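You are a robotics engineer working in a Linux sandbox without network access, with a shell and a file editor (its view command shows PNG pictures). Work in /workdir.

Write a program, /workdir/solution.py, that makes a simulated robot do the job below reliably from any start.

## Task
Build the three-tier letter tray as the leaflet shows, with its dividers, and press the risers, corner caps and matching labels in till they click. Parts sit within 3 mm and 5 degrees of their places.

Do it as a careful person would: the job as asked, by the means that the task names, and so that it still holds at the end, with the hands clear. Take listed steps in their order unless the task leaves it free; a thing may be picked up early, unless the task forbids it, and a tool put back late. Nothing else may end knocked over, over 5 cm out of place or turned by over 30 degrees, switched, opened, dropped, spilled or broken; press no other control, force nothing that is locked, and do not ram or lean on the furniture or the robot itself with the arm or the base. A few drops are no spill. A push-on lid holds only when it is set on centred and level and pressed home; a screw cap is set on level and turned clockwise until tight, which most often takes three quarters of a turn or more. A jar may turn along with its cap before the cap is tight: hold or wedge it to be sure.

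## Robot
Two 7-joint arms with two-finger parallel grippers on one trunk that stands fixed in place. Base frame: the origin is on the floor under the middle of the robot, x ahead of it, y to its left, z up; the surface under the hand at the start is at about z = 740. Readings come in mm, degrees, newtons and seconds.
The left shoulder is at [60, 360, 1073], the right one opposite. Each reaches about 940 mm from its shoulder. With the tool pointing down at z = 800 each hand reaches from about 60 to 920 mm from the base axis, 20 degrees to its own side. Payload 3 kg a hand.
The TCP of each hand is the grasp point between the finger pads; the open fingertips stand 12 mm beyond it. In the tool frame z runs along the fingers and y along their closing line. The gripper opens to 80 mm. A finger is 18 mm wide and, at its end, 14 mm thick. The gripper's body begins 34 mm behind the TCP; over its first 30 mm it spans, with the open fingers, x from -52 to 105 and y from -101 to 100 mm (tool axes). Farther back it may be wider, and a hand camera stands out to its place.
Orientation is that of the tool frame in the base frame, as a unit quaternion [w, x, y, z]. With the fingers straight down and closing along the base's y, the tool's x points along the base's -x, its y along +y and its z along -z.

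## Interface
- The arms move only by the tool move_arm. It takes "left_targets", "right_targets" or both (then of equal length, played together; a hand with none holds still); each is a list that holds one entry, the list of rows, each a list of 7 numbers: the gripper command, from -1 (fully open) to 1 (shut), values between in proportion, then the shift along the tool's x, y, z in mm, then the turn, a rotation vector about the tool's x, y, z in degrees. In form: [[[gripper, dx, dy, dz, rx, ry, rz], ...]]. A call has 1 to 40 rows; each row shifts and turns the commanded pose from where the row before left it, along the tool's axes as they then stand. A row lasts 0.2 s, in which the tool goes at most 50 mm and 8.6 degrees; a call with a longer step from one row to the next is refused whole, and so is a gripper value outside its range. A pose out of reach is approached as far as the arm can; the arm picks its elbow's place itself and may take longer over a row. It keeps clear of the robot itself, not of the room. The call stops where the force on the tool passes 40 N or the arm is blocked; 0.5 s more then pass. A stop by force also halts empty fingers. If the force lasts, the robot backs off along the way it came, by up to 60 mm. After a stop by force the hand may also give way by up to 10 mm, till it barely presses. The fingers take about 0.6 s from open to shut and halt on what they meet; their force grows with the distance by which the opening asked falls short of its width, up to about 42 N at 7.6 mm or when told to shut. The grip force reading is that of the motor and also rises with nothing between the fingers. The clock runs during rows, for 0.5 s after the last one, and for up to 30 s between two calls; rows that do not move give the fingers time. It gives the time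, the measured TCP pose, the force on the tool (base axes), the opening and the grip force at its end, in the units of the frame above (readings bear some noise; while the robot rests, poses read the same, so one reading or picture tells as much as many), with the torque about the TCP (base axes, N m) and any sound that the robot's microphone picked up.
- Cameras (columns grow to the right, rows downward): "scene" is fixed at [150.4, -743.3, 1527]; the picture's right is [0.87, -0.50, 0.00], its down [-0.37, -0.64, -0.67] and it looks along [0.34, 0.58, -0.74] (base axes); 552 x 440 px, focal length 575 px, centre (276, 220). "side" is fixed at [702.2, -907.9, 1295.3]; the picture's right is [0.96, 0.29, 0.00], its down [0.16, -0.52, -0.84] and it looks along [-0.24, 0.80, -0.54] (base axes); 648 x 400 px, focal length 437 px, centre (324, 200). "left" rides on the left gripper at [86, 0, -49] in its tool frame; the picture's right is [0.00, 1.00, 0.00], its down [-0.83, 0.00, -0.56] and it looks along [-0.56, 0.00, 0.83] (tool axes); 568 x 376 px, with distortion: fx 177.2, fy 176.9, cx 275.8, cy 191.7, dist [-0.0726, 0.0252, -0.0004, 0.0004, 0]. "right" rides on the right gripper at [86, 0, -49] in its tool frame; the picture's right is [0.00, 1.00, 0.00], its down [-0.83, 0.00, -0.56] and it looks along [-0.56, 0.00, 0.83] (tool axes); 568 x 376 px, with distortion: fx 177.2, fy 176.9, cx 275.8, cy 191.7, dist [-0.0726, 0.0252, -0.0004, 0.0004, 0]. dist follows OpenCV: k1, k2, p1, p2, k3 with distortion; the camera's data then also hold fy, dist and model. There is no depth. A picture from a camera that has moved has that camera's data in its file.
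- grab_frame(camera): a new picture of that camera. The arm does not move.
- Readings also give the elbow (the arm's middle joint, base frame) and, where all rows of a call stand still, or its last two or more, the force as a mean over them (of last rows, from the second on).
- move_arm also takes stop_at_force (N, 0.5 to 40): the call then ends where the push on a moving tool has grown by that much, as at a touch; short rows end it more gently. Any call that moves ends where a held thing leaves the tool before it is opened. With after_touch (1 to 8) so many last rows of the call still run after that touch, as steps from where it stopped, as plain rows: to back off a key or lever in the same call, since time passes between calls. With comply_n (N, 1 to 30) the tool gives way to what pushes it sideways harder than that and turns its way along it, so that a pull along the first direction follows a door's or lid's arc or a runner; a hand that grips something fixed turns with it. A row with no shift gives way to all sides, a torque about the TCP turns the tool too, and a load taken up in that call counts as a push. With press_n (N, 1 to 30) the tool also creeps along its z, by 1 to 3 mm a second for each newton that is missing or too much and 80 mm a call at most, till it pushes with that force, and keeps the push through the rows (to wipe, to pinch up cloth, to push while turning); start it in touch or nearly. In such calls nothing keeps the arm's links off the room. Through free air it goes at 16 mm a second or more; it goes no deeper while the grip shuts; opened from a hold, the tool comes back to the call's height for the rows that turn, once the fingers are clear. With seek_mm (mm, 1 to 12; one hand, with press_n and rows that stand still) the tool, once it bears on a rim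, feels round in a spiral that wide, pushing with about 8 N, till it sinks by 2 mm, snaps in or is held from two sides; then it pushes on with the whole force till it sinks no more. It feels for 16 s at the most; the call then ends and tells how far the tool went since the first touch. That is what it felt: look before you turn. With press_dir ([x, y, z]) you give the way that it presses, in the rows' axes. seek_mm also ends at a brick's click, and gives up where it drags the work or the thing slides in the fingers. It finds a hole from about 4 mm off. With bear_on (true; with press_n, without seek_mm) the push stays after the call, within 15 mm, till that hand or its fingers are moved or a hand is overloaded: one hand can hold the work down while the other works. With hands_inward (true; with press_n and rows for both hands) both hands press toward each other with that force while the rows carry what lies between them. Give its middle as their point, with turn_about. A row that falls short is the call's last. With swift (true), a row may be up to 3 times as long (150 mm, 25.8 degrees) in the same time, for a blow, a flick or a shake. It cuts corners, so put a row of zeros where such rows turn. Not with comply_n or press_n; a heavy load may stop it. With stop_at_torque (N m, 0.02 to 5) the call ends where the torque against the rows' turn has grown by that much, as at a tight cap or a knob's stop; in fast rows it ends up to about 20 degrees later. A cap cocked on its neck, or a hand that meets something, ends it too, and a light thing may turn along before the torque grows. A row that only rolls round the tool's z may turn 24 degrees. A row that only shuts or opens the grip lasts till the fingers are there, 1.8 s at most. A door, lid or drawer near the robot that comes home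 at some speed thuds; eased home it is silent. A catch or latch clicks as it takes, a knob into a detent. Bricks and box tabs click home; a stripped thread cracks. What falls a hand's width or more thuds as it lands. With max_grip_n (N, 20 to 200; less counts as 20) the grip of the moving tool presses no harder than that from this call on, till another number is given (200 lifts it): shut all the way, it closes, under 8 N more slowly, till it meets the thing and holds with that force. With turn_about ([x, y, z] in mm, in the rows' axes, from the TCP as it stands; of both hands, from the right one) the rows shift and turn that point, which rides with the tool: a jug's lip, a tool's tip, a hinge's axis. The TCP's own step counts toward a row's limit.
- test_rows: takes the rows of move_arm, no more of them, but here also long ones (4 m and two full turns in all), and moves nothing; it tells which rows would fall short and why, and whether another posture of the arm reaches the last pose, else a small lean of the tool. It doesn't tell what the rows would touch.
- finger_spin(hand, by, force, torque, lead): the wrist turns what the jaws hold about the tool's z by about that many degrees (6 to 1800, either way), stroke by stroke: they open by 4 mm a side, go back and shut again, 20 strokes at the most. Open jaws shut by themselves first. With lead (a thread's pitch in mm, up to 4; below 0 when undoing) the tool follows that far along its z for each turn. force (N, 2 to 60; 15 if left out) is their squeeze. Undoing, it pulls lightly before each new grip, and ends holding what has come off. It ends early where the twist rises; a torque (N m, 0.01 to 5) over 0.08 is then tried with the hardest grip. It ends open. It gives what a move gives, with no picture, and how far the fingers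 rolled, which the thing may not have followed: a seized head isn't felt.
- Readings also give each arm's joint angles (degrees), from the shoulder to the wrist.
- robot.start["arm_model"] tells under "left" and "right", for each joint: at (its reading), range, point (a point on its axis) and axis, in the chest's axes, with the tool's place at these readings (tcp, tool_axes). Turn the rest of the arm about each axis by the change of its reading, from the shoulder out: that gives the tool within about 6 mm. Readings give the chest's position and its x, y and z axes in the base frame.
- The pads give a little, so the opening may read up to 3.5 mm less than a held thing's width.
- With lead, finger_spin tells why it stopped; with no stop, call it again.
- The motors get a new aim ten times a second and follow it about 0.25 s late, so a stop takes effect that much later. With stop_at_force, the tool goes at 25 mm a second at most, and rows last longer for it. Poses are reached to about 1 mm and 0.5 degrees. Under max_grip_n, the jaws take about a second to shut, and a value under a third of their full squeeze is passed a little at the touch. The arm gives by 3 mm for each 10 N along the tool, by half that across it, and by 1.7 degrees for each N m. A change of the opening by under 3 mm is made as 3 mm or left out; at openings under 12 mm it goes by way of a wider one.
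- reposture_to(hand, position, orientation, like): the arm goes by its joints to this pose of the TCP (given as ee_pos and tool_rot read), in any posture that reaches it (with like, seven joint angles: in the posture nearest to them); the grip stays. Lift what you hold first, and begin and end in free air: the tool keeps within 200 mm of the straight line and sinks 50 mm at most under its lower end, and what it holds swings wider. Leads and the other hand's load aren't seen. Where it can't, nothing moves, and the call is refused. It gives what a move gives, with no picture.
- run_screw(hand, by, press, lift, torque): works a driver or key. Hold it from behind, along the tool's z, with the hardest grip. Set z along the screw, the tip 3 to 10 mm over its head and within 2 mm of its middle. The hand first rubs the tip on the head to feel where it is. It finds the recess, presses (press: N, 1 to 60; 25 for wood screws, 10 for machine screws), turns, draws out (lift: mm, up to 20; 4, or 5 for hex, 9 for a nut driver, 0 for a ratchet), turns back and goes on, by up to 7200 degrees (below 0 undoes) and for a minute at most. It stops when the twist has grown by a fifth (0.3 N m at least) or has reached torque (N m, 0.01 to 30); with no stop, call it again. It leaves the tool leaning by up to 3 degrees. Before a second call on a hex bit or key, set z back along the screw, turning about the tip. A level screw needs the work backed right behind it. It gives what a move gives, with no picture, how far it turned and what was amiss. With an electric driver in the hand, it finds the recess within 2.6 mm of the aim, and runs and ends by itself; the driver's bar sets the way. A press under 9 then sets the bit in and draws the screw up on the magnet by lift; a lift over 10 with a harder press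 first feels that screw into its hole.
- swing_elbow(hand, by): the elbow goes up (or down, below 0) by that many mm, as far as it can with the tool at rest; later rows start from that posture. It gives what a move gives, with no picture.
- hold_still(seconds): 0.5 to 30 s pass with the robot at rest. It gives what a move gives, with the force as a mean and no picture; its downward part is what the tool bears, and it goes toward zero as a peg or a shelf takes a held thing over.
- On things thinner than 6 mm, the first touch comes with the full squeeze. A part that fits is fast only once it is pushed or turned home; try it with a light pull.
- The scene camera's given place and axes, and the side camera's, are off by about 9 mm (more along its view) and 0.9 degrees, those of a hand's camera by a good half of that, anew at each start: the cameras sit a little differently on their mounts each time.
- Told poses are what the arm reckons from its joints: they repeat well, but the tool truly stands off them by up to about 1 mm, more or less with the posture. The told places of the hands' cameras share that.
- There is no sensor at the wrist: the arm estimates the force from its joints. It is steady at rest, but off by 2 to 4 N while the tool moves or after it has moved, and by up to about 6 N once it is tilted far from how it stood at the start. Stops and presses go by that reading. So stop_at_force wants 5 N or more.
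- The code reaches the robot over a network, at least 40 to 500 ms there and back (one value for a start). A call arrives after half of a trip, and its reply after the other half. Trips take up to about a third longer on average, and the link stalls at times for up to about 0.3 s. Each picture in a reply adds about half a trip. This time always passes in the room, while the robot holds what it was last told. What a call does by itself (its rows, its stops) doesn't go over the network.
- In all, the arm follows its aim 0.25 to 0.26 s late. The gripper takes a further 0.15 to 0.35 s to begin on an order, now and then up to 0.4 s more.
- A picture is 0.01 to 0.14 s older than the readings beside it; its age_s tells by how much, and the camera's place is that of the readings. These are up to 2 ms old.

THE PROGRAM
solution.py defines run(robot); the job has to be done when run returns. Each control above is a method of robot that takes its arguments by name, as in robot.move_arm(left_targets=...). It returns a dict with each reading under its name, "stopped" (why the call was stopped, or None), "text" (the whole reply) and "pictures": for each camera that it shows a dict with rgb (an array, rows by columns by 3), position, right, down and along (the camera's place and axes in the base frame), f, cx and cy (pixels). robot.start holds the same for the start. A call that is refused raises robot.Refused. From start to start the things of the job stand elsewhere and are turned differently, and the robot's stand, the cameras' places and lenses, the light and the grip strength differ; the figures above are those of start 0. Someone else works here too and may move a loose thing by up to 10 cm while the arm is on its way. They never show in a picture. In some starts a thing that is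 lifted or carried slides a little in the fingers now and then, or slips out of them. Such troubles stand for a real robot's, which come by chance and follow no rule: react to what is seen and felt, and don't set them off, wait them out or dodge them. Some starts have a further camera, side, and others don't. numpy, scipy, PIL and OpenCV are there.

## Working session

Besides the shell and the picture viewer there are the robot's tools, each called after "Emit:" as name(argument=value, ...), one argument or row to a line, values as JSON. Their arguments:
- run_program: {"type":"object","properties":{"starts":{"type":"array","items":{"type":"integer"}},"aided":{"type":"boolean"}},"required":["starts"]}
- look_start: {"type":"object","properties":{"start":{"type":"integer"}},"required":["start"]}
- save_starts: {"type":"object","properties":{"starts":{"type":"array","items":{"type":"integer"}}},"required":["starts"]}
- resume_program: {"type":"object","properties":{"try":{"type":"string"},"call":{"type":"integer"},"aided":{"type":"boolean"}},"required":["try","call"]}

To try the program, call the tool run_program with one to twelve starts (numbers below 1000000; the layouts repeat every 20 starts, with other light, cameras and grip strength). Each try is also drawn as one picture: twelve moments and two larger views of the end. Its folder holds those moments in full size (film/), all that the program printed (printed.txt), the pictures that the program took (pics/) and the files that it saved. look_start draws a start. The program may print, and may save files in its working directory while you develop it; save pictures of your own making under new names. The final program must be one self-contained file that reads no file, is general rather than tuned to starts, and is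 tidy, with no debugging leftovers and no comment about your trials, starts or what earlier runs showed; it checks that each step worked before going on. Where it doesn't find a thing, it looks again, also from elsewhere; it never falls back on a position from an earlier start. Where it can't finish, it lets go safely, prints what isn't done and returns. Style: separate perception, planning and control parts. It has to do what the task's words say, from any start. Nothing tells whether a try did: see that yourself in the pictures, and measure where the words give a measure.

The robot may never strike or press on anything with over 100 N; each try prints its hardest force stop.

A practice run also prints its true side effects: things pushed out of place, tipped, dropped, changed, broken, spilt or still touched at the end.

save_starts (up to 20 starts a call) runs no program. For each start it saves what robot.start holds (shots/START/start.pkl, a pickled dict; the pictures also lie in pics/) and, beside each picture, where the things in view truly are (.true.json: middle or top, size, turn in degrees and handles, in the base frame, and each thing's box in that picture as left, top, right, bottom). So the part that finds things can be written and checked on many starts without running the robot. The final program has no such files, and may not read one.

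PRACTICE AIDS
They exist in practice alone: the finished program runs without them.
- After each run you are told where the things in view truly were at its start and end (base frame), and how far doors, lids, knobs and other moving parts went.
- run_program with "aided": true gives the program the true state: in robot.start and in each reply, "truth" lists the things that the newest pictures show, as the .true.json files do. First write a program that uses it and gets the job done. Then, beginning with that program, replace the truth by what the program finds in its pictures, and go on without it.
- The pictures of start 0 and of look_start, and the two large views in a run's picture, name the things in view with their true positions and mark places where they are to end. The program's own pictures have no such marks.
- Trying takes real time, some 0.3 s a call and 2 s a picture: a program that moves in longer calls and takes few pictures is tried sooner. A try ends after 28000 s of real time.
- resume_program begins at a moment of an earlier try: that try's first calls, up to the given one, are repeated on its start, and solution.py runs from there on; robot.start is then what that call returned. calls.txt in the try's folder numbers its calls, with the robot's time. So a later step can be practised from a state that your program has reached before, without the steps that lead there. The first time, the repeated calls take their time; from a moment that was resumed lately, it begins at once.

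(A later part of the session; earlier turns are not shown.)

```bash
cd /workdir && cat src/20_vision.py
```

```text
# ====================================================================== perception

NOMINAL_MOUNT = np.array([[0, -0.8268, -0.5625, 86.0], [1, 0, 0, 0], [0, -0.5625, 0.8268, -48.3], [0, 0, 0, 1]])
DIRECTIONS = np.radians(np.arange(8) * 22.5)
COARSE, FINE = (8, 6, 4, 3, 2, 1.5, 1.5), (3, 2, 1.5, 1.5)


class View:
    """One picture of a hand's camera. mount is where that camera really sits on the tool."""

    def __init__(self, picture, opening, mount=NOMINAL_MOUNT, offset=(0, 0, 0)):
        told = np.eye(4)
        told[:3, :3] = Rotation.from_matrix(np.c_[picture["right"], picture["down"], picture["along"]]).as_matrix()
        told[:3, 3] = np.array(picture["position"]) - offset
        self.tool = told @ inv(NOMINAL_MOUNT)
        self.mount, self.fingers = mount, fingers(round(opening, 1))
        self.image = np.asarray(picture["rgb"], np.float32)
        self.focal = np.array([picture["f"], picture.get("fy", picture["f"])])
        self.centre = np.array([picture["cx"], picture["cy"]]) - 0.5
        self.lens = np.array(picture.get("dist", np.zeros(5)), float)

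    @property
    def camera(self):
        return self.tool @ self.mount

    def project(self, points):
        local = apply(inv(self.camera), points)
        depth = np.maximum(local[..., 2], 0.3 * norm(local[..., :2]) + 1e-6)
        x, y = local[..., 0] / depth, local[..., 1] / depth
        k1, k2, p1, p2, k3 = self.lens
        r2 = x * x + y * y
        scale = 1 + r2 * (k1 + r2 * (k2 + r2 * k3))
        return np.stack([x * scale + 2 * p1 * x * y + p2 * (r2 + 2 * x * x),
                         y * scale + p1 * (r2 + 2 * y * y) + 2 * p2 * x * y], -1) * self.focal + self.centre

    def on_level(self, pixels, z):
        """Where the rays of these pixels meet the height z."""
        if not len(pixels):
            return np.zeros((0, 3))
        flat = cv2.undistortPoints(((pixels - self.centre) / self.focal)[:, None], np.eye(3), self.lens)[:, 0]
        rays = np.c_[flat, np.ones(len(flat))] @ self.camera[:3, :3].T
        return self.camera[:3, 3] + rays * (z - self.camera[2, 3]) / np.minimum(rays[:, 2:], -1e-3)

    def sample(self, pixels):
        pixels = pixels.astype(np.float32)
        return cv2.remap(self.image, pixels[..., 0], pixels[..., 1], cv2.INTER_CUBIC, None, cv2.BORDER_REPLICATE)

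    def colours(self, points):
        return self.sample(self.project(points)[None])[0]

    def sees(self, points, blockers=(), hand_margin=0.7):
        """Which points lie in the picture, behind neither the hand nor the (shape, pose, margin) given."""
        pixels, eye = self.project(points), self.camera[:3, 3]
        seen = ((pixels > 3) & (pixels < np.array(self.image.shape[1::-1]) - 4)).all(1)
        for shape, where, margin in [(PALM, self.tool, hand_margin), (self.fingers, self.tool, hand_margin), *blockers]:
            if seen.any():
                back = inv(where)
                seen[seen] = ~shape.hides(apply(back, eye), apply(back, points[seen]), margin)
        return seen

    def edginess(self):
        """For each of eight directions, how clearly an edge runs that way through each pixel (0 to 255)."""
        smooth = cv2.GaussianBlur(self.image, (0, 0), 0.6)
        dx, dy = (cv2.Sobel(smooth, -1, *order, scale=1 / 8) for order in ((1, 0), (0, 1)))
        xx, xy, yy = (dx * dx).sum(2), (dx * dy).sum(2), (dy * dy).sum(2)
        total = xx + yy + max(36.0, 12 * float(np.median(xx + yy)))
        return np.array([np.clip(255 * ((yy - xx) * np.cos(2 * a) - 2 * xy * np.sin(2 * a)) / total, 0, 255)
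                         for a in DIRECTIONS], np.uint8)

    def without(self, placed_shapes):
        """A copy of this view whose edginess leaves out the hand and the edges of these shapes."""
        rows, columns = self.image.shape[:2]
        pixels = np.stack(np.meshgrid(np.arange(2.0, columns, 4), np.arange(2.0, rows, 4)), -1)
        boards = [(shape, where, 5) for shape, where in placed_shapes if shape is LEAFLET]
        hidden = ~self.sees(self.on_level(pixels.reshape(-1, 2), TABLE_Z), boards, hand_margin=1.5)
        blank = cv2.resize(hidden.reshape(pixels.shape[:2]).astype(np.uint8), (columns, rows))
        wires = np.vstack([apply(where, shape.wires) for shape, where in placed_shapes])
        wires = wires[self.sees(wires, [(shape, where, -1) for shape, where in placed_shapes])]
        blank[tuple(np.rint(self.project(wires)).astype(int).T[::-1])] = 1
        other = copy.copy(self)
        other.edginess = self.edginess * (1 - cv2.dilate(blank, np.ones((5, 5))))
        return other

    def edge_grid(self, xs, ys, z):
        """The edginess of a level grid of points, by the direction that an edge has on the table."""
        pixels = self.project(np.stack(np.meshgrid(xs, ys, [z], indexing="ij"), -1)[:, :, 0])
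        along_x, along_y = np.gradient(pixels, axis=(0, 1))
        size = np.array(self.image.shape[1::-1])
        inside = ((pixels > 1) & (pixels < size - 2)).all(-1)
        if not inside.any():
            return np.zeros((8, *inside.shape), np.uint8)
        blur = np.ones([1 + 2 * int(np.percentile(norm(along_x[inside]), 80) / 2)] * 2, np.uint8)
        edginess = np.array([cv2.dilate(channel, blur) for channel in self.edginess])
        column, row = np.moveaxis(np.clip(np.rint(pixels), 0, size - 1).astype(int), -1, 0)
        return np.array([edginess[direction_of(np.cos(a) * along_x + np.sin(a) * along_y), row, column] * inside
                         for a in DIRECTIONS])


def direction_of(vectors):
    return np.rint(np.arctan2(vectors[..., 1], vectors[..., 0]) / DIRECTIONS[1]).astype(int) % 8


class Match:
    """Model edges compared with a picture: how far across each lies the picture's nearest edge."""

    def __init__(self, view, edges, reach):
        self.point = edges.point
        self.pixel = view.project(edges.point)
        slope = np.stack([view.project(edges.point + 0.05 * axis) - self.pixel for axis in np.eye(3)], -1) / 0.05
        along = np.einsum("nij,nj->ni", slope, edges.tangent)
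        length = norm(along) + 1e-9
        self.normal = np.c_[along[:, 1], -along[:, 0]] / length[:, None]
        self.slope = np.einsum("ni,nij->nj", self.normal, slope)
        twin_gap = np.abs((self.slope * edges.twin).sum(1))
        blurred = np.where(norm(edges.twin) > 0, np.clip((twin_gap - 1.5) / 2.5, 0.2, 1) ** 2, 1)
        self.share = edges.weight * np.minimum(length, 1.5)
        self.offset, self.contrast = self._search(view, np.sign((self.slope * edges.dark).sum(1)), reach)
        self.weight = self.share * self.contrast ** 2 / (self.contrast ** 2 + 15 ** 2) * (blurred if reach < 3.5 else 1)

    def _search(self, view, dark_side, reach):
        if not len(self.point):
            return np.zeros(0), np.zeros(0)
        steps = np.arange(-reach - 1.0, reach + 1.01, 0.5)
        line = self.pixel[:, None] + steps[:, None] * self.normal[:, None]
        sideways = self.normal[:, None, ::-1] * (-1, 1)
        profile = sum(view.sample(line + k * sideways) for k in (-0.8, 0, 0.8)) / 3
        change = profile[:, 2:] - profile[:, :-2]
        strength, steps = norm(change), steps[1:-1]
        middle = strength[:, 1:-1]
        peak = (middle >= strength[:, 2:]) & (middle > strength[:, :-2])
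        peak &= change[:, 1:-1].sum(2) * dark_side[:, None] <= 0
        merit = peak * np.sqrt(middle) * np.exp(-(steps[1:-1] / reach) ** 2)
        best, rows = merit.argmax(1) + 1, np.arange(len(merit))
        before, at, after = (strength[rows, best + k] for k in (-1, 0, 1))
        offset = steps[best] + 0.25 * (before - after) / np.minimum(before - 2 * at + after, -1e-6)
        found = merit.max(1) > 0
        return offset * found, at * found

    def jacobian(self, frame):
        """Pixels per mm and per degree of the model's motion, along and about the axes of frame."""
        slope = self.slope @ frame[:3, :3]
        return np.c_[slope, np.radians(np.cross(apply(inv(frame), self.point), slope))]

    @property
    def agreeing(self):
        return (self.share * (np.abs(self.offset) < 0.7) * np.clip(self.contrast / 8 - 0.5, 0, 1)).sum()


def solve_robustly(jacobian, offset, weight, reach, drift, spread):
    """The step that best explains the offsets, given how far each unknown has drifted and may spread."""
    step, prior = np.zeros(len(spread)), 1 / np.asarray(spread, float) ** 2
    for _ in range(6):
        trust = weight / (1 + ((offset - jacobian @ step) / (0.3 * reach)) ** 2) / 0.5 ** 2
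        information = jacobian.T @ (jacobian * trust[:, None]) + np.diag(prior)
        step = np.linalg.solve(information, jacobian.T @ (trust * offset) - prior * drift)
    return step, np.linalg.inv(information)


def visible_edges(view, group, others):
    """The edges of the (shape, pose) pairs in group that neither they nor the others hide."""
    eye = view.camera[:3, 3]
    edges = Edges.join([shape.edges_from(apply(inv(where), eye)).moved(where) for shape, where in group])
    blockers = [(s, p, -0.3) for s, p in group] + [(s, p, 1.2) for s, p in others]
    return edges.only(view.sees(edges.point, blockers))


def match_group(view, group, others, reach):
    return Match(view, visible_edges(view, group, others), reach)


def match_pads(view, reach):
    return Match(view, view.fingers.edges.moved(view.tool), reach)


class Fit:
    """The pose at which a rigid group of shapes best agrees with some views.

    members are (shape, pose in the group); spread is how far the guess may be off, along and
    about its own axes. score is the share of the visible edges that the pictures confirm.
    """

    def __init__(self, members, guess, views, spread, reaches=FINE, others=()):
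        self.pose = guess
        for reach in reaches:
            group = [(shape, self.pose @ local) for shape, local in members]
            matches = [match_group(view, group, others, reach) for view in views]
            step, covariance = solve_robustly(
                np.vstack([m.jacobian(self.pose) for m in matches]),
                np.concatenate([m.offset for m in matches]), np.concatenate([m.weight for m in matches]),
                reach, untwist(inv(guess) @ self.pose), spread)
            self.pose = self.pose @ twist(step)
        self.matches = matches
        self.support = sum(m.agreeing for m in matches)
        self.score = self.support / max(sum(m.share.sum() for m in matches), 1.0)
        self.merit = self.score * self.support / (self.support + 20)
        self.error = np.sqrt(np.diag(covariance))


def sweep(templates, guess, reach, turn, cell, count):
    """Slide and turn level edges over the table; give the poses at which the pictures show them best.

    templates are (edges as they lie at guess, the views to look in).
    """
    steps = np.ceil(np.broadcast_to(reach, 2) / cell).astype(int)
    radius = max(norm(edges.point[:, :2] - guess[:2, 3]).max(initial=cell) for edges, _ in templates)
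    yaws = np.linspace(-turn, turn, 1 + 2 * int(np.ceil(np.radians(turn) * radius / cell)))
    scores = np.zeros((len(yaws), *(2 * steps + 1)), np.float32)
    for edges, views in templates:
        heights = np.rint(edges.point[:, 2] / (3 * cell))
        for height in np.unique(heights):
            layer = edges.only(heights == height)
            turned = [layer.moved(nudged(guess, [0, 0, 0, 0, 0, yaw]) @ inv(guess)) for yaw in yaws]
            cells = np.rint((np.array([t.point[:, :2] for t in turned]) - guess[:2, 3]) / cell).astype(int)
            low, high = cells.min((0, 1)), cells.max((0, 1))
            xs, ys = (guess[k, 3] + cell * np.arange(low[k] - steps[k], high[k] + steps[k] + 1) for k in (0, 1))
            grid = np.max([view.edge_grid(xs, ys, layer.point[:, 2].mean()) for view in views], axis=0)
            windows = np.lib.stride_tricks.sliding_window_view(grid, scores.shape[1:], axis=(1, 2))
            for score, t, (i, j) in zip(scores, turned, np.moveaxis(cells - low, 2, 1)):
                score += np.einsum("n,nij->ij", layer.weight.astype(np.float32), windows[direction_of(t.tangent), i, j])
    return [nudged(guess, [*((peak[1:] - steps) * cell), 0, 0, 0, yaws[peak[0]]])
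            for peak in highest_peaks(scores, count)]


def best_shifts(sightings, reach, cell, count=1):
    """The shifts at which the pictures show some edges best.

    sightings are (view, edges, frame); shifts and their reach go along the axes of each frame.
    """
    axes = [cell * np.arange(-np.ceil(r / cell), np.ceil(r / cell) + 1) for r in reach]
    shifts = np.stack(np.meshgrid(*axes, indexing="ij"), -1)
    scores = np.zeros(shifts.shape[:3])
    for view, edges, frame in sightings:
        edginess = np.array([cv2.blur(cv2.dilate(channel, np.ones((3, 3))), (3, 3)) for channel in view.edginess])
        directions = direction_of(view.project(edges.point + 0.1 * edges.tangent) - view.project(edges.point))
        for point, direction, weight in zip(edges.point, directions, edges.weight):
            pixels = np.rint(view.project(point + shifts @ frame[:3, :3].T)).astype(int)
            column, row = np.moveaxis(np.clip(pixels, 0, np.array(edginess.shape[:0:-1]) - 1), -1, 0)
            scores += weight * edginess[direction, row, column]
    return shifts[tuple(highest_peaks(scores, count).T)]


def highest_peaks(scores, count):
    peaks = np.argwhere(scores == maximum_filter(scores, 5, mode="nearest"))
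    return peaks[np.argsort(-scores[tuple(peaks.T)])[:count]]


def level_edges(edges, most):
    """At most so many of the edges that run level."""
    level = np.flatnonzero(np.abs(edges.tangent[:, 2]) < 0.2 * norm(edges.tangent))
    return edges.only(level[::1 + len(level) // most])


def locate(members, guess, views, reach, turn, spread, others=()):
    """The best fit of a group that stands within reach mm and turn degrees of the guess."""
    group = [(shape, guess @ local) for shape, local in members]
    templates = [(level_edges(visible_edges(view, group, others), 200), [view]) for view in views]
    distance = min(norm(view.camera[:3, 3] - e.point).min(initial=400) for (e, _), view in zip(templates, views))
    cell = max(distance / 130, reach / 12)
    guesses = sweep(templates, guess, reach, turn, cell, 4) + [guess]
    return max((Fit(members, g, views, spread, FINE, others) for g in guesses), key=lambda fit: fit.merit)


def find_mount(views):
    """Where a camera roughly sits on its tool, from how its finger pads show."""
    pads = [(v, v.fingers.edges.only(slice(None, None, 3)).moved(v.tool), v.tool) for v in views]
    shift = best_shifts(pads, (21, 18, 21), 1.5)[0]
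    for view in views:
        view.mount = shifted(view.mount, -shift)
    return calibrate(views, [])


def calibrate(views, sightings):
    """Where a camera sits on its tool, from its own finger pads and from trays seen from several sides.

    sightings are (tray, its views). The trays' poses are refined along with the camera's.
    """
    guesses = [tray.pose for tray, _ in sightings]
    told = [view.tool for view in views]
    correction = views[0].mount @ inv(NOMINAL_MOUNT)
    count = 6 * (1 + len(sightings) + len(views))
    spread = np.r_[[5, 5, 5, 1, 1, 1], [20, 20, 3, 0.1, 0.1, 5] * len(sightings), ([0.3] * 3 + [0.06] * 3) * len(views)]
    for reach in (5, 4, 3, 2, 2, 1.5, 1.5, 1.5):
        blocks = []
        for view in views:
            match = match_pads(view, min(reach, 3))
            blocks.append((match, {0: -match.jacobian(view.tool)}))
        for index, (tray, tray_views) in enumerate(sightings):
            for view in tray_views:
                match = match_group(view, [(tray.shape, tray.pose)], (), reach)
                moved = -match.jacobian(view.tool)
                blocks.append((match, {0: moved, 1 + index: match.jacobian(tray.pose),
                                       1 + len(sightings) + views.index(view): moved}))
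        rows = []
        for match, columns in blocks:
            rows.append(np.zeros((len(match.offset), count)))
            for index, block in columns.items():
                rows[-1][:, 6 * index:6 * index + 6] = block
        drift = np.concatenate([untwist(correction)]
                               + [untwist(inv(g) @ tray.pose) for g, (tray, _) in zip(guesses, sightings)]
                               + [untwist(inv(t) @ view.tool) for t, view in zip(told, views)])
        step, _ = solve_robustly(np.vstack(rows), np.concatenate([m.offset for m, _ in blocks]),
                                 np.concatenate([m.weight for m, _ in blocks]), reach, drift, spread)
        steps = [twist(s) for s in step.reshape(-1, 6)]
        correction = steps[0] @ correction
        for (tray, _), move in zip(sightings, steps[1:]):
            tray.pose = tray.pose @ move
        for view, move in zip(views, steps[1 + len(sightings):]):
            view.tool, view.mount = view.tool @ move, correction @ NOMINAL_MOUNT
    pads = [match_pads(view, 1.5) for view in views]
    return correction @ NOMINAL_MOUNT, sum(m.agreeing for m in pads) / sum(m.share.sum() for m in pads)
```

```bash
cd /workdir && cat src/30_scene.py
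```

```text
TABLE_MIDDLE, TABLE_REACH = (520.0, 0.0), (250.0, 600.0)
STANDING = (5, 5, 0.05, 0.1, 0.1, 2)        # how far the guess for a thing that rests at a known height may be off
INVENTORY = {"teal tray": (TRAY, 1), "orange tray": (TRAY, 1), "cream tray": (RIBBED_TRAY, 1), "rack": (RACK, 2),
             "teal label": (LABEL, 1), "orange label": (LABEL, 1), "cream label": (LABEL, 1), "riser": (RISER, 8),
             "cap": (CAP, 4), "divider": (DIVIDER, 2), "leaflet": (LEAFLET, 1)}
SMALL = (RISER, CAP, LABEL, DIVIDER)


class Scene:
    """What is known of the things on the table."""

    def __init__(self):
        self.things = []
        self.bare = []              # spots on the table where nothing unknown lies

    def add(self, name, local, parent=None):
        self.things.append(Thing(name, INVENTORY[name][0], local, parent))
        return self.things[-1]

    def all(self, name):
        return [thing for thing in self.things if thing.name.endswith(name)]

    def __getitem__(self, name):
        return self.all(name)[0]

    def copy(self):
        other = Scene()
        other.things = [copy.copy(thing) for thing in self.things]
        for thing in other.things:
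            if thing.parent in self.things:
                thing.parent = other.things[self.things.index(thing.parent)]
        return other

    def missing(self):
        return [name for name, (_, count) in INVENTORY.items() for _ in range(count - len(self.all(name)))]

    def spare(self, name):
        return [thing for thing in self.all(name) if not thing.fitted]

    def strays(self):
        """The small parts that are in no rack and no seat."""
        return [t for t in self.things if t.parent is None and t.shape in SMALL]

    def family(self, thing):
        """A thing with all that stands in it."""
        return [thing] + [t for child in self.things if child.parent is thing for t in self.family(child)]

    def apart_from(self, *things):
        return [(t.shape, t.pose) for t in self.things if t not in things]

    def floor_under(self, point):
        """The height at which something that falls at this point comes to rest."""
        floors = [TABLE_Z]
        for thing in self.all("tray") + self.all("rack"):
            box = thing.shape.boxes[0]
            if (np.abs(apply(inv(thing.pose), (*point[:2], TABLE_Z))[:2]) < box[:2, 1]).all():
                floors.append(thing.pose[2, 3] + box[2, 1])
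        return max(floors)


def best_views(views, shape, where, count):
    """The views that show most of a shape from closest by."""
    points = apply(where, shape.skin[::1 + len(shape.skin) // 40])
    merits = [view.sees(points).mean() ** 2 / norm(view.camera[:3, 3] - points.mean(0)) for view in views]
    return [views[i] for i in np.argsort(merits)[::-1][:count] if merits[i] > 0]


def colour_at(views, points):
    return np.median(np.vstack([view.colours(points) for view in views]), axis=0)


def warmth(rgb):
    """How much redder than blue a colour is, on a log scale that brightness does not change."""
    return np.log((np.maximum(rgb[..., 0], 0) + 8) / (np.maximum(rgb[..., 2], 0) + 8))


def colour_name(rgb):
    return "teal" if rgb[0] < 0.75 * rgb[1] else "orange" if warmth(rgb) > 0.8 else "cream"


def search_table(shape, z, turn, views, count):
    """Fits of a shape that stands anywhere on the table, each with its views, best first and no two alike."""
    guess = pose((*TABLE_MIDDLE, z))
    top = shape.edges.only(shape.edges.point[:, 2] > -1)
    found = []
    for place in sweep([(level_edges(top.moved(guess), 150), views)], guess, TABLE_REACH, turn, 5.0, count):
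        near = best_views(views, shape, place, 3)
        if near:
            found.append((locate([(shape, SELF)], place, near, 10, 4, (5, 5, 1.5, 0.15, 0.15, 2)), near))
    found.sort(key=lambda entry: -entry[0].merit)
    return [(fit, near) for i, (fit, near) in enumerate(found)
            if fit.score > 0.5 and all(norm(fit.pose[:2, 3] - f.pose[:2, 3]) > 170 for f, _ in found[:i])]


def find_trays(scene, views):
    for fit, near in search_table(TRAY, TABLE_Z, 180, views, 10):
        floor = apply(fit.pose, [(x, y, TRAY_FLOOR) for x in (-40, 0, 40) for y in (-60, 0, 60)])
        colour = colour_name(colour_at(near, floor))
        if not scene.all(colour + " tray"):
            scene.add(colour + " tray", levelled(fit.pose, TABLE_Z + TEAL_FEET * (colour == "teal")))


def find_racks(scene, views):
    for fit, near in search_table(RACK, TABLE_Z + RACK_SIZE[2], 90, views, 8):
        place = levelled(fit.pose, TABLE_Z + RACK_SIZE[2])
        known = scene.all("tray") + scene.all("rack")
        if len(scene.all("rack")) < 2 and all(norm(t.pose[:2, 3] - place[:2, 3]) > 120 for t in known):
            scene.add("rack", place)


def agreement(views, group, others=()):
    """The share of a group's visible edges that the views confirm."""
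    matches = [match_group(view, group, others, 2) for view in views]
    return sum(m.agreeing for m in matches) / max(sum(m.share.sum() for m in matches), 5.0)


def stands_at(scene, shape, where, views):
    """Whether the views show a part of this shape in just this place. Seen edge on, an empty slot looks like a plate."""
    eyes = apply(inv(where), [view.camera[:3, 3] for view in views])
    oblique = [view for view, eye in zip(views, eyes) if shape in (RISER, CAP) or abs(eye[1]) > 0.15 * norm(eye)]
    return any(Fit([(shape, SELF)], where, [view], (1.5, 1.5, 1, 0.5, 0.5, 0.5), FINE,
                   [(t.shape, t.pose) for t in scene.all("rack") + scene.all("tray")]).merit > 0.42
               for view in best_views(oblique or views, shape, where, 2))


def rack_seats(row):
    """What a rack with its holes in this row has seats for, and where."""
    return ([(RISER if x < 50 else CAP, pose((x, row, 0))) for x in RACK_HOLES]
            + [(DIVIDER, pose((RACK_DIVIDER, -row, -RACK_DEPTH)))]
            + [(LABEL, pose((x, -row, -RACK_DEPTH))) for x in RACK_LABELS])


def empty_seats(scene, rack):
    return [(shape, seat) for shape, seat in rack_seats(rack.row)
            if all(norm(t.local[:3, 3] - seat[:3, 3]) > 10 for t in scene.family(rack)[1:])]


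def find_rack_contents(scene, rack, views):
    """Tell which way round a rack stands, and which of its seats hold a riser, a divider or a label."""
    near = best_views(views, RACK, rack.pose, 4)
    if len(scene.family(rack)) == 1:
        ways = itertools.product((rack.pose, rack.pose @ pose(yaw=180)), (-RACK_ROW, RACK_ROW))
        rack.pose, rack.row = max(ways, key=lambda way: agreement(
            near, [(shape, way[0] @ seat) for shape, seat in rack_seats(way[1]) if shape is not CAP], [(RACK, way[0])]))
    for shape, seat in empty_seats(scene, rack):
        where = rack.pose @ seat
        if shape is LABEL and stands_at(scene, shape, where, near):
            top = apply(where, [(x, 0, LABEL_SIZE[2]) for x in range(-20, 21, 5)])
            scene.add(colour_name(colour_at(best_views(near, shape, where, 2), top)) + " label", seat, rack)
        elif shape in (RISER, DIVIDER) and stands_at(scene, shape, where, near):
            scene.add("riser" if shape is RISER else "divider", seat, rack)


def find_leaflet(scene, views):
    middle = np.mean([rack.pose[:2, 3] for rack in scene.all("rack")], axis=0)
    guess = pose((middle[0] + 260, middle[1], TABLE_Z)) @ twist([0, 0, 0, 0, LEAFLET_LEAN, 0])
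    near = best_views(views, LEAFLET, guess, 6)
    low = LEAFLET.edges.point[:, 2] < 2
    sides = LEAFLET.edges.only(np.flatnonzero(~low)[::3])
    fits = [Fit([(LEAFLET, SELF)], place @ pose(shift), near, (10, 10, 1, 0.1, 1, 2), COARSE)
            for place in sweep([(LEAFLET.edges.only(low).moved(guess), near)], guess, (110, 240), 35, 4.0, 6)
            for shift in best_shifts([(view, sides.moved(place), place) for view in near], (0, 200, 0), 3.0, 2)]
    best = max(fits, key=lambda fit: fit.merit)
    if best.score > 0.6:
        scene.add("leaflet", best.pose)


def masked_mean(values, mask, radii, cell):
    """The mean of the unmasked values in a ring about each cell, and the share of the ring that is unmasked."""
    reach = int(radii[1] / cell)
    distance = cell * np.hypot(*np.mgrid[-reach:reach + 1, -reach:reach + 1])
    ring = ((distance >= radii[0]) & (distance <= radii[1])).astype(np.float32)
    share, total = (cv2.filter2D(a.astype(np.float32), -1, ring / ring.sum()) for a in (mask, values * mask))
    return total / np.maximum(share, 1e-3), share


def brown_spots(scene, views, middle, reach, count, cell=2.0):
    """Places that the views show as a small spot of warmer colour than what is around it, clearest first."""
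    blockers = [(t.shape, t.pose, 2.0) for t in scene.things if t.shape not in (RACK, RISER, CAP)]
    xs, ys = (np.arange(m - r, m + r + 1, cell) for m, r in zip(middle, np.broadcast_to(reach, 2)))
    grid = np.stack(np.meshgrid(xs, ys, middle[2:], indexing="ij"), -1)[:, :, 0]
    total, weight = np.zeros(grid.shape[:2]), np.full(grid.shape[:2], 0.02)
    for view in views:
        eye = view.camera[:3, 3]
        distance = norm(grid - eye)
        seen = distance < 480
        behind = grid + (grid - eye) * 10 / (eye[2] - grid[..., 2:])
        seen[seen] = view.sees(behind[seen], blockers, hand_margin=3)
        warm = np.minimum(warmth(view.sample(view.project(grid))), 1.2)
        inner, inner_share = masked_mean(warm, seen, (0, 6.5), cell)
        outer, outer_share = masked_mean(warm, seen, (14, 20), cell)
        trust = (inner_share > 0.7) * (outer_share > 0.3) * (250 / distance) ** 4
        total += trust * (inner - outer)
        weight += trust
    contrast = total / weight
    peaks = highest_peaks(contrast * (contrast == maximum_filter(contrast, int(16 / cell))), count)
    return [grid[tuple(peak)] for peak in peaks if contrast[tuple(peak)] > 0.35
            and all(norm(cap.middle - grid[tuple(peak)]) > 18 for cap in scene.all("cap"))]


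def refit(scene, thing, views, reach=8.0, turn=3.0):
    """Whether a thing, with all that stands in it, is near its known pose. If so, that pose is brought up to date."""
    family, frame = scene.family(thing), pose(thing.pose[:3, 3])
    members = [(t.shape, inv(frame) @ t.pose) for t in family]
    fit = locate(members, frame, views, reach, turn, STANDING, scene.apart_from(*family))
    if fit.score > 0.5:
        thing.root.pose = levelled(fit.pose, frame[2, 3]) @ inv(frame) @ thing.root.pose
    return fit.score > 0.5


def find_moved(scene, thing, views):
    """Whether a tray or a rack is found within a hand's length of its known pose."""
    root, start = thing.root, thing.root.pose
    on_root = inv(start) @ thing.pose
    edges = level_edges(thing.shape.edges.moved(thing.pose), 150)
    for place in sweep([(edges, views)], thing.pose, 130, 90 if thing.shape in TRAYS else 45, 4.0, 6):
        root.pose = place @ inv(on_root)
        if refit(scene, thing, views):
            return True
    root.pose = start
    return False


def calibrate_on(scene, views):
    """Refine a camera's mount from the trays and racks that several of its views show."""
    things = scene.all("tray") + scene.all("rack")
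    heights = [thing.pose[2, 3] for thing in things]
    sightings = [(thing, [view for view in views if norm(view.camera[:3, 3] - thing.pose[:3, 3]) < 450
                          and view.sees(apply(thing.pose, thing.shape.skin[::20])).mean() > 0.6]) for thing in things]
    mount, score = calibrate(views, [sighting for sighting in sightings if len(sighting[1]) > 1])
    for thing, z in zip(things, heights):
        thing.pose = levelled(thing.pose, z)
    return mount, score


def between_pads(shape, held):
    local = apply(held, shape.skin)
    return ((np.abs(local[:, :2]) < (PAD_X + 2, 30)).all(1) & (local[:, 2] < PAD_TIP)).any()


def fit_in_hand(part, guess, view, others, play):
    """Fit a held part near a guess, which may be off by play: mm across and along the sight, and degrees."""
    x, _, z = apply(inv(view.tool) @ guess, part.shape.middle) - view.mount[:3, 3]
    frame = view.tool @ pitched(np.degrees(np.arctan2(x, z)))
    frame[:3, 3] = part.parent.pose[:3, 3]
    fit = Fit([(part.shape, inv(frame) @ guess)], frame, [view], play, FINE, others)
    return fit, fit.pose @ inv(frame) @ guess


def at_likely_distance(part, where, view):
    """One view hardly tells how far off a small part is: it has stayed near where it was, or has slid straight down."""
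    if part.shape not in (RISER, CAP, LABEL):
        return where
    pinched = (inv(part.local) @ PINCH)[:3, 3]
    moved = apply(where, pinched) - apply(part.pose, pinched)
    sight = apply(where, part.shape.middle) - view.camera[:3, 3]
    weights = np.array([1, 1, 0.05 if norm(np.cross(moved, sight)) > 1.5 * norm(sight) else 1])
    return shifted(where, -sight * (moved @ (weights * sight)) / (sight @ (weights * sight)))


def refit_held(scene, part, view):
    """Whether a part shows in the fingers, and where. The pads leave it free to slide down and to turn between them."""
    others = scene.apart_from(part)
    sag = 3.0 if part.shape in TRAYS else 0.5
    best, where = fit_in_hand(part, part.pose, view, others, (1, 0.2, 2, sag, 0.3 if part.shape in (CAP, LABEL) else 1.5, 0.2))
    to_beat = 1.15 * best.merit
    plumb = view.tool @ pitched(np.degrees(np.arctan2(-view.tool[2, 0], -view.tool[2, 2])))
    for turn in (0, -6, 6, -12, 12, -20, 20, -30, 30, -42, 42, -55, 55) * bool(best.score < 0.8):
        slid = shifted(view.tool, 18 * plumb[:3, 2]) @ PINCH @ pitched(turn) @ inv(PINCH) @ part.local
        edges = visible_edges(view, [(part.shape, slid)], ())
        edges = edges.only(slice(None, None, 1 + len(edges.point) // 80))
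        for shift in best_shifts([(view, edges, plumb)], (3, 0, 22), 1.0, 2 if turn else 4):
            guess = shifted(slid, plumb[:3, :3] @ shift)
            if between_pads(part.shape, inv(view.tool) @ guess):
                fit, found = fit_in_hand(part, guess, view, others, (1, 0.2, 1, sag, 2 if turn else 0.5, 0.3))
                merit = fit.merit * (0.85 if turn else 1)
                if merit > to_beat:
                    best, where, to_beat = fit, found, merit
    if best.score > 0.5:
        part.pose = at_likely_distance(part, where, view)
    return best.score > 0.5


class BrownPatch:
    """The part of a picture round a cap, split into what is brown and what is not."""

    ZOOM, HALF = 3, 36
    HULLS = [np.vstack([Edges.ring((0, 0, z), r - 0.2, step=r / 4).point for z, r in profile])
             for profile in (CAP.profile[1:4], CAP.profile[4:-1])]

    def __init__(self, view, near, others):
        self.view, self.corner = view, view.project(near) - self.HALF
        steps = np.arange(2 * self.HALF * self.ZOOM) / self.ZOOM
        pixels = self.corner + np.stack(np.meshgrid(steps, steps), -1)
        colours = cv2.GaussianBlur(view.sample(pixels), (0, 0), 1.5)
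        coarse = pixels[1::self.ZOOM, 1::self.ZOOM]
        at_cap, beyond = (view.on_level(coarse.reshape(-1, 2), z) for z in (near[2], near[2] - 12))
        open_to_view = (view.sees(at_cap, [(s, p, 0.5) for s, p in others]) & (norm(at_cap - near) < 24)
                        & view.sees(beyond, [(s, p, 1.5) for s, p in others if s not in (RACK, RISER, LEAFLET)]))
        self.valid = np.kron(open_to_view.reshape(coarse.shape[:2]), np.ones((self.ZOOM, self.ZOOM), bool))
        warm = warmth(colours)
        plain, brown = np.percentile(warm[self.valid], (35, 95)) if self.valid.any() else (0, 0)
        self.brown = self.valid & (warm > plain + max(0.25, 0.6 * (brown - plain)))

    def overlap(self, where):
        """How many cells are both brown and covered by a cap at this pose, and how many are either."""
        drawn = np.zeros(self.brown.shape, np.uint8)
        for hull in self.HULLS:
            pixels = (self.view.project(apply(where, hull)) - self.corner) * self.ZOOM
            cv2.fillConvexPoly(drawn, cv2.convexHull(np.rint(16 * pixels).astype(np.int32)), 1, shift=4)
        drawn = (drawn > 0) & self.valid
        return np.count_nonzero(drawn & self.brown), np.count_nonzero(drawn | self.brown)


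def fit_cap(scene, cap, views, tilts=CAP_RESTS):
    """How well the views show a stray cap near its known place, and the pose in which it rests."""
    near = np.r_[cap.middle[:2], scene.floor_under(cap.middle) + 10]
    patches = [BrownPatch(view, near, scene.apart_from(cap)) for view in views]
    seen = [p.view.on_level(p.corner + np.argwhere(p.brown)[:, ::-1] / p.ZOOM, near[2]) for p in patches]
    middle = np.median(np.vstack(seen + [near[None]]), axis=0)[:2]

    def placed(values, rest):
        return shifted(pose(yaw=6 * values[2]) @ rest, (*values[:2], 0))

    def misfit(values, rest):
        both, either = np.sum([patch.overlap(placed(values, rest)) for patch in patches], axis=0)
        return 1 - both / max(either, 500)

    results = []
    for tilt in tilts:
        rest = resting(CAP, pitched(tilt), (-3 * np.sin(np.radians(tilt)), 0), scene.floor_under(middle))
        starts = [np.r_[middle, turn / 6] for turn in (range(0, 360, 20) if tilt % 180 else [0])]
        for start in sorted(starts, key=lambda values: misfit(values, rest))[:3]:
            found = minimize(misfit, start, (rest,), "Nelder-Mead", options=dict(
                initial_simplex=start + np.r_[np.zeros((1, 3)), 2 * np.eye(3)], xatol=0.1, fatol=0.002))
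            results.append((1 - found.fun, placed(found.x * (1, 1, tilt % 180 > 0), rest)))
    return max(results, key=lambda result: result[0])


def find_caps(scene, views):
    """Add the caps that are not known yet: those in the racks' holes, and strays that want a closer look."""
    for spot in brown_spots(scene, views, (*TABLE_MIDDLE, TABLE_Z + 19), (280, 560), 6)[:4 - len(scene.all("cap"))]:
        holes = [(seat, rack) for rack in scene.all("rack") for shape, seat in empty_seats(scene, rack)
                 if shape is CAP and norm((rack.pose @ seat)[:2, 3] - spot[:2]) < 7]
        scene.add("cap", *(holes[0] if holes else [pose((*spot[:2], TABLE_Z + CAP_PIN))])).sure = bool(holes)


def lying(shape):
    """How a fallen riser, label or divider is turned when it lies along x."""
    return pitched(90) @ pose(yaw=0 if shape is RISER else 90)


def sweep_lying(shape, views, middle, floor, reach, cell, count):
    """The poses near middle at which the views best show a part that lies on the height floor."""
    where = resting(shape, lying(shape), middle[:2], floor)
    frame = pose(apply(where, shape.middle))
    edges = level_edges(shape.edges_from(apply(inv(where), frame[:3, 3] + 300 * UP)).moved(where), 80)
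    if shape is not RISER:
        edges = edges.only(edges.point[:, 2] > floor + 1)
    return [place @ inv(frame) @ where for place in sweep([(edges, views)], frame, reach, 180, cell, count)]


def fit_lying(scene, part, views, guesses, leans=((0, 0),)):
    """How well the views show a lying part near one of the guesses, perhaps leaning on something, and its pose."""
    others, results = scene.apart_from(part), []
    for guess, (about_x, about_y) in itertools.product(guesses, leans):
        middle = apply(guess, part.shape.middle)
        where = resting(part.shape, guess @ inv(lying(part.shape)) @ twist([0, 0, 0, about_x, about_y, 0])
                        @ lying(part.shape), middle[:2], scene.floor_under(middle))
        frame, leaning = pose(apply(where, part.shape.middle)), bool(about_x or about_y)
        fit = Fit([(part.shape, inv(frame) @ where)], frame, views,
                  (5, 5, 4, 8, 8, 5) if leaning else (3, 3, 0.05, 0.1, 0.1, 5), COARSE if leaning else FINE, others)
        results.append((fit.merit * (0.85 if leaning else 1), fit.pose @ inv(frame) @ where))
    return max(results, key=lambda result: result[0])


def fit_fallen(scene, part, views):
    """How well close views show a riser, label or divider lying near its known place, and its pose."""
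    guesses = sweep_lying(part.shape, [view.without(scene.apart_from(part)) for view in views], part.middle,
                          scene.floor_under(part.middle), 35, 1.5, 4)
    merit, where = fit_lying(scene, part, views, guesses)
    if merit < 0.7:
        leans = [(0, angle) for angle in (-30, -15, 15, 30)] + [(angle, 0) for angle in (-20, -8, 8, 20)] * (
            part.shape is not RISER)
        merit, where = max((merit, where), fit_lying(scene, part, views, guesses, leans), key=lambda r: r[0])
    if part.shape is RISER:
        x, y, _ = -where[2, :3]
        return merit, where @ pose(yaw=np.degrees(np.arctan2(y, x)))
    return merit, text_upright(where, views) if part.shape is LABEL else where


def text_upright(where, views):
    """This pose of a lying label or the one with top and bottom swapped, whichever has the lettering near its top."""
    face = LABEL_SIZE[1] / 2 * np.sign(where[2, 1])

    def lettering(way):
        band = apply(way, [(x, face, z) for x in np.arange(-16, 16.1, 0.7) for z in (18, 20, 21.5)])
        return sum(np.log(np.maximum(view.colours(band).sum(1), 1)).std() for view in views)

    return max(where, where @ twist([0, 0, LABEL_SIZE[2], 0, 180, 0]), key=lettering)


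def likely_places(scene, part, views):
    """Poses near which the views suggest that a lost part lies, likeliest first."""
    stands = [t for t in scene.all("rack") + scene.all("tray") if scene.floor_under(t.middle) > TABLE_Z + 8]
    areas = {round(scene.floor_under(t.middle)): (t.middle[:2] if t.shape in TRAYS else TABLE_MIDDLE,
                                                  130 if t.shape in TRAYS else (250, 300)) for t in stands}
    areas[TABLE_Z + 2] = (TABLE_MIDDLE, (280, 580))
    if part.shape is CAP:
        return [pose(spot) for floor, (middle, reach) in sorted(areas.items(), reverse=True)
                for spot in brown_spots(scene, views, (*middle, floor + 15), reach, 8)
                if abs(scene.floor_under(spot) - floor) < 5]
    blanked, found = [view.without(scene.apart_from(part)) for view in views], []
    for floor, (middle, reach) in areas.items():
        for guess in sweep_lying(part.shape, blanked, middle, floor, reach, 3.0, 12):
            near = best_views(views, part.shape, guess, 3)
            if near and abs(scene.floor_under(apply(guess, part.shape.middle)) - floor) < 13:
                found.append(fit_lying(scene, part, near, [guess]))
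    found.sort(key=lambda result: -result[0])
    middles = [apply(where, part.shape.middle) for _, where in found]
    return [where for i, (_, where) in enumerate(found) if all(norm(middles[i] - m) > 35 for m in middles[:i])]


def bare_spots(scene, views):
    """Places on the table where the views show nothing but known things."""
    xs, ys = np.arange(310.0, 641, 5), np.arange(-520.0, 521, 5)
    busy = np.max([view.without(scene.apart_from()).edge_grid(xs, ys, TABLE_Z).max(0) for view in views], axis=0)
    busy = cv2.blur((busy > 128).astype(np.float32), (15, 15))
    return [np.array([xs[i], ys[j]]) for i in range(6, len(xs) - 6, 4) for j in range(6, len(ys) - 6, 4)
            if busy[i, j] < 0.15]
```

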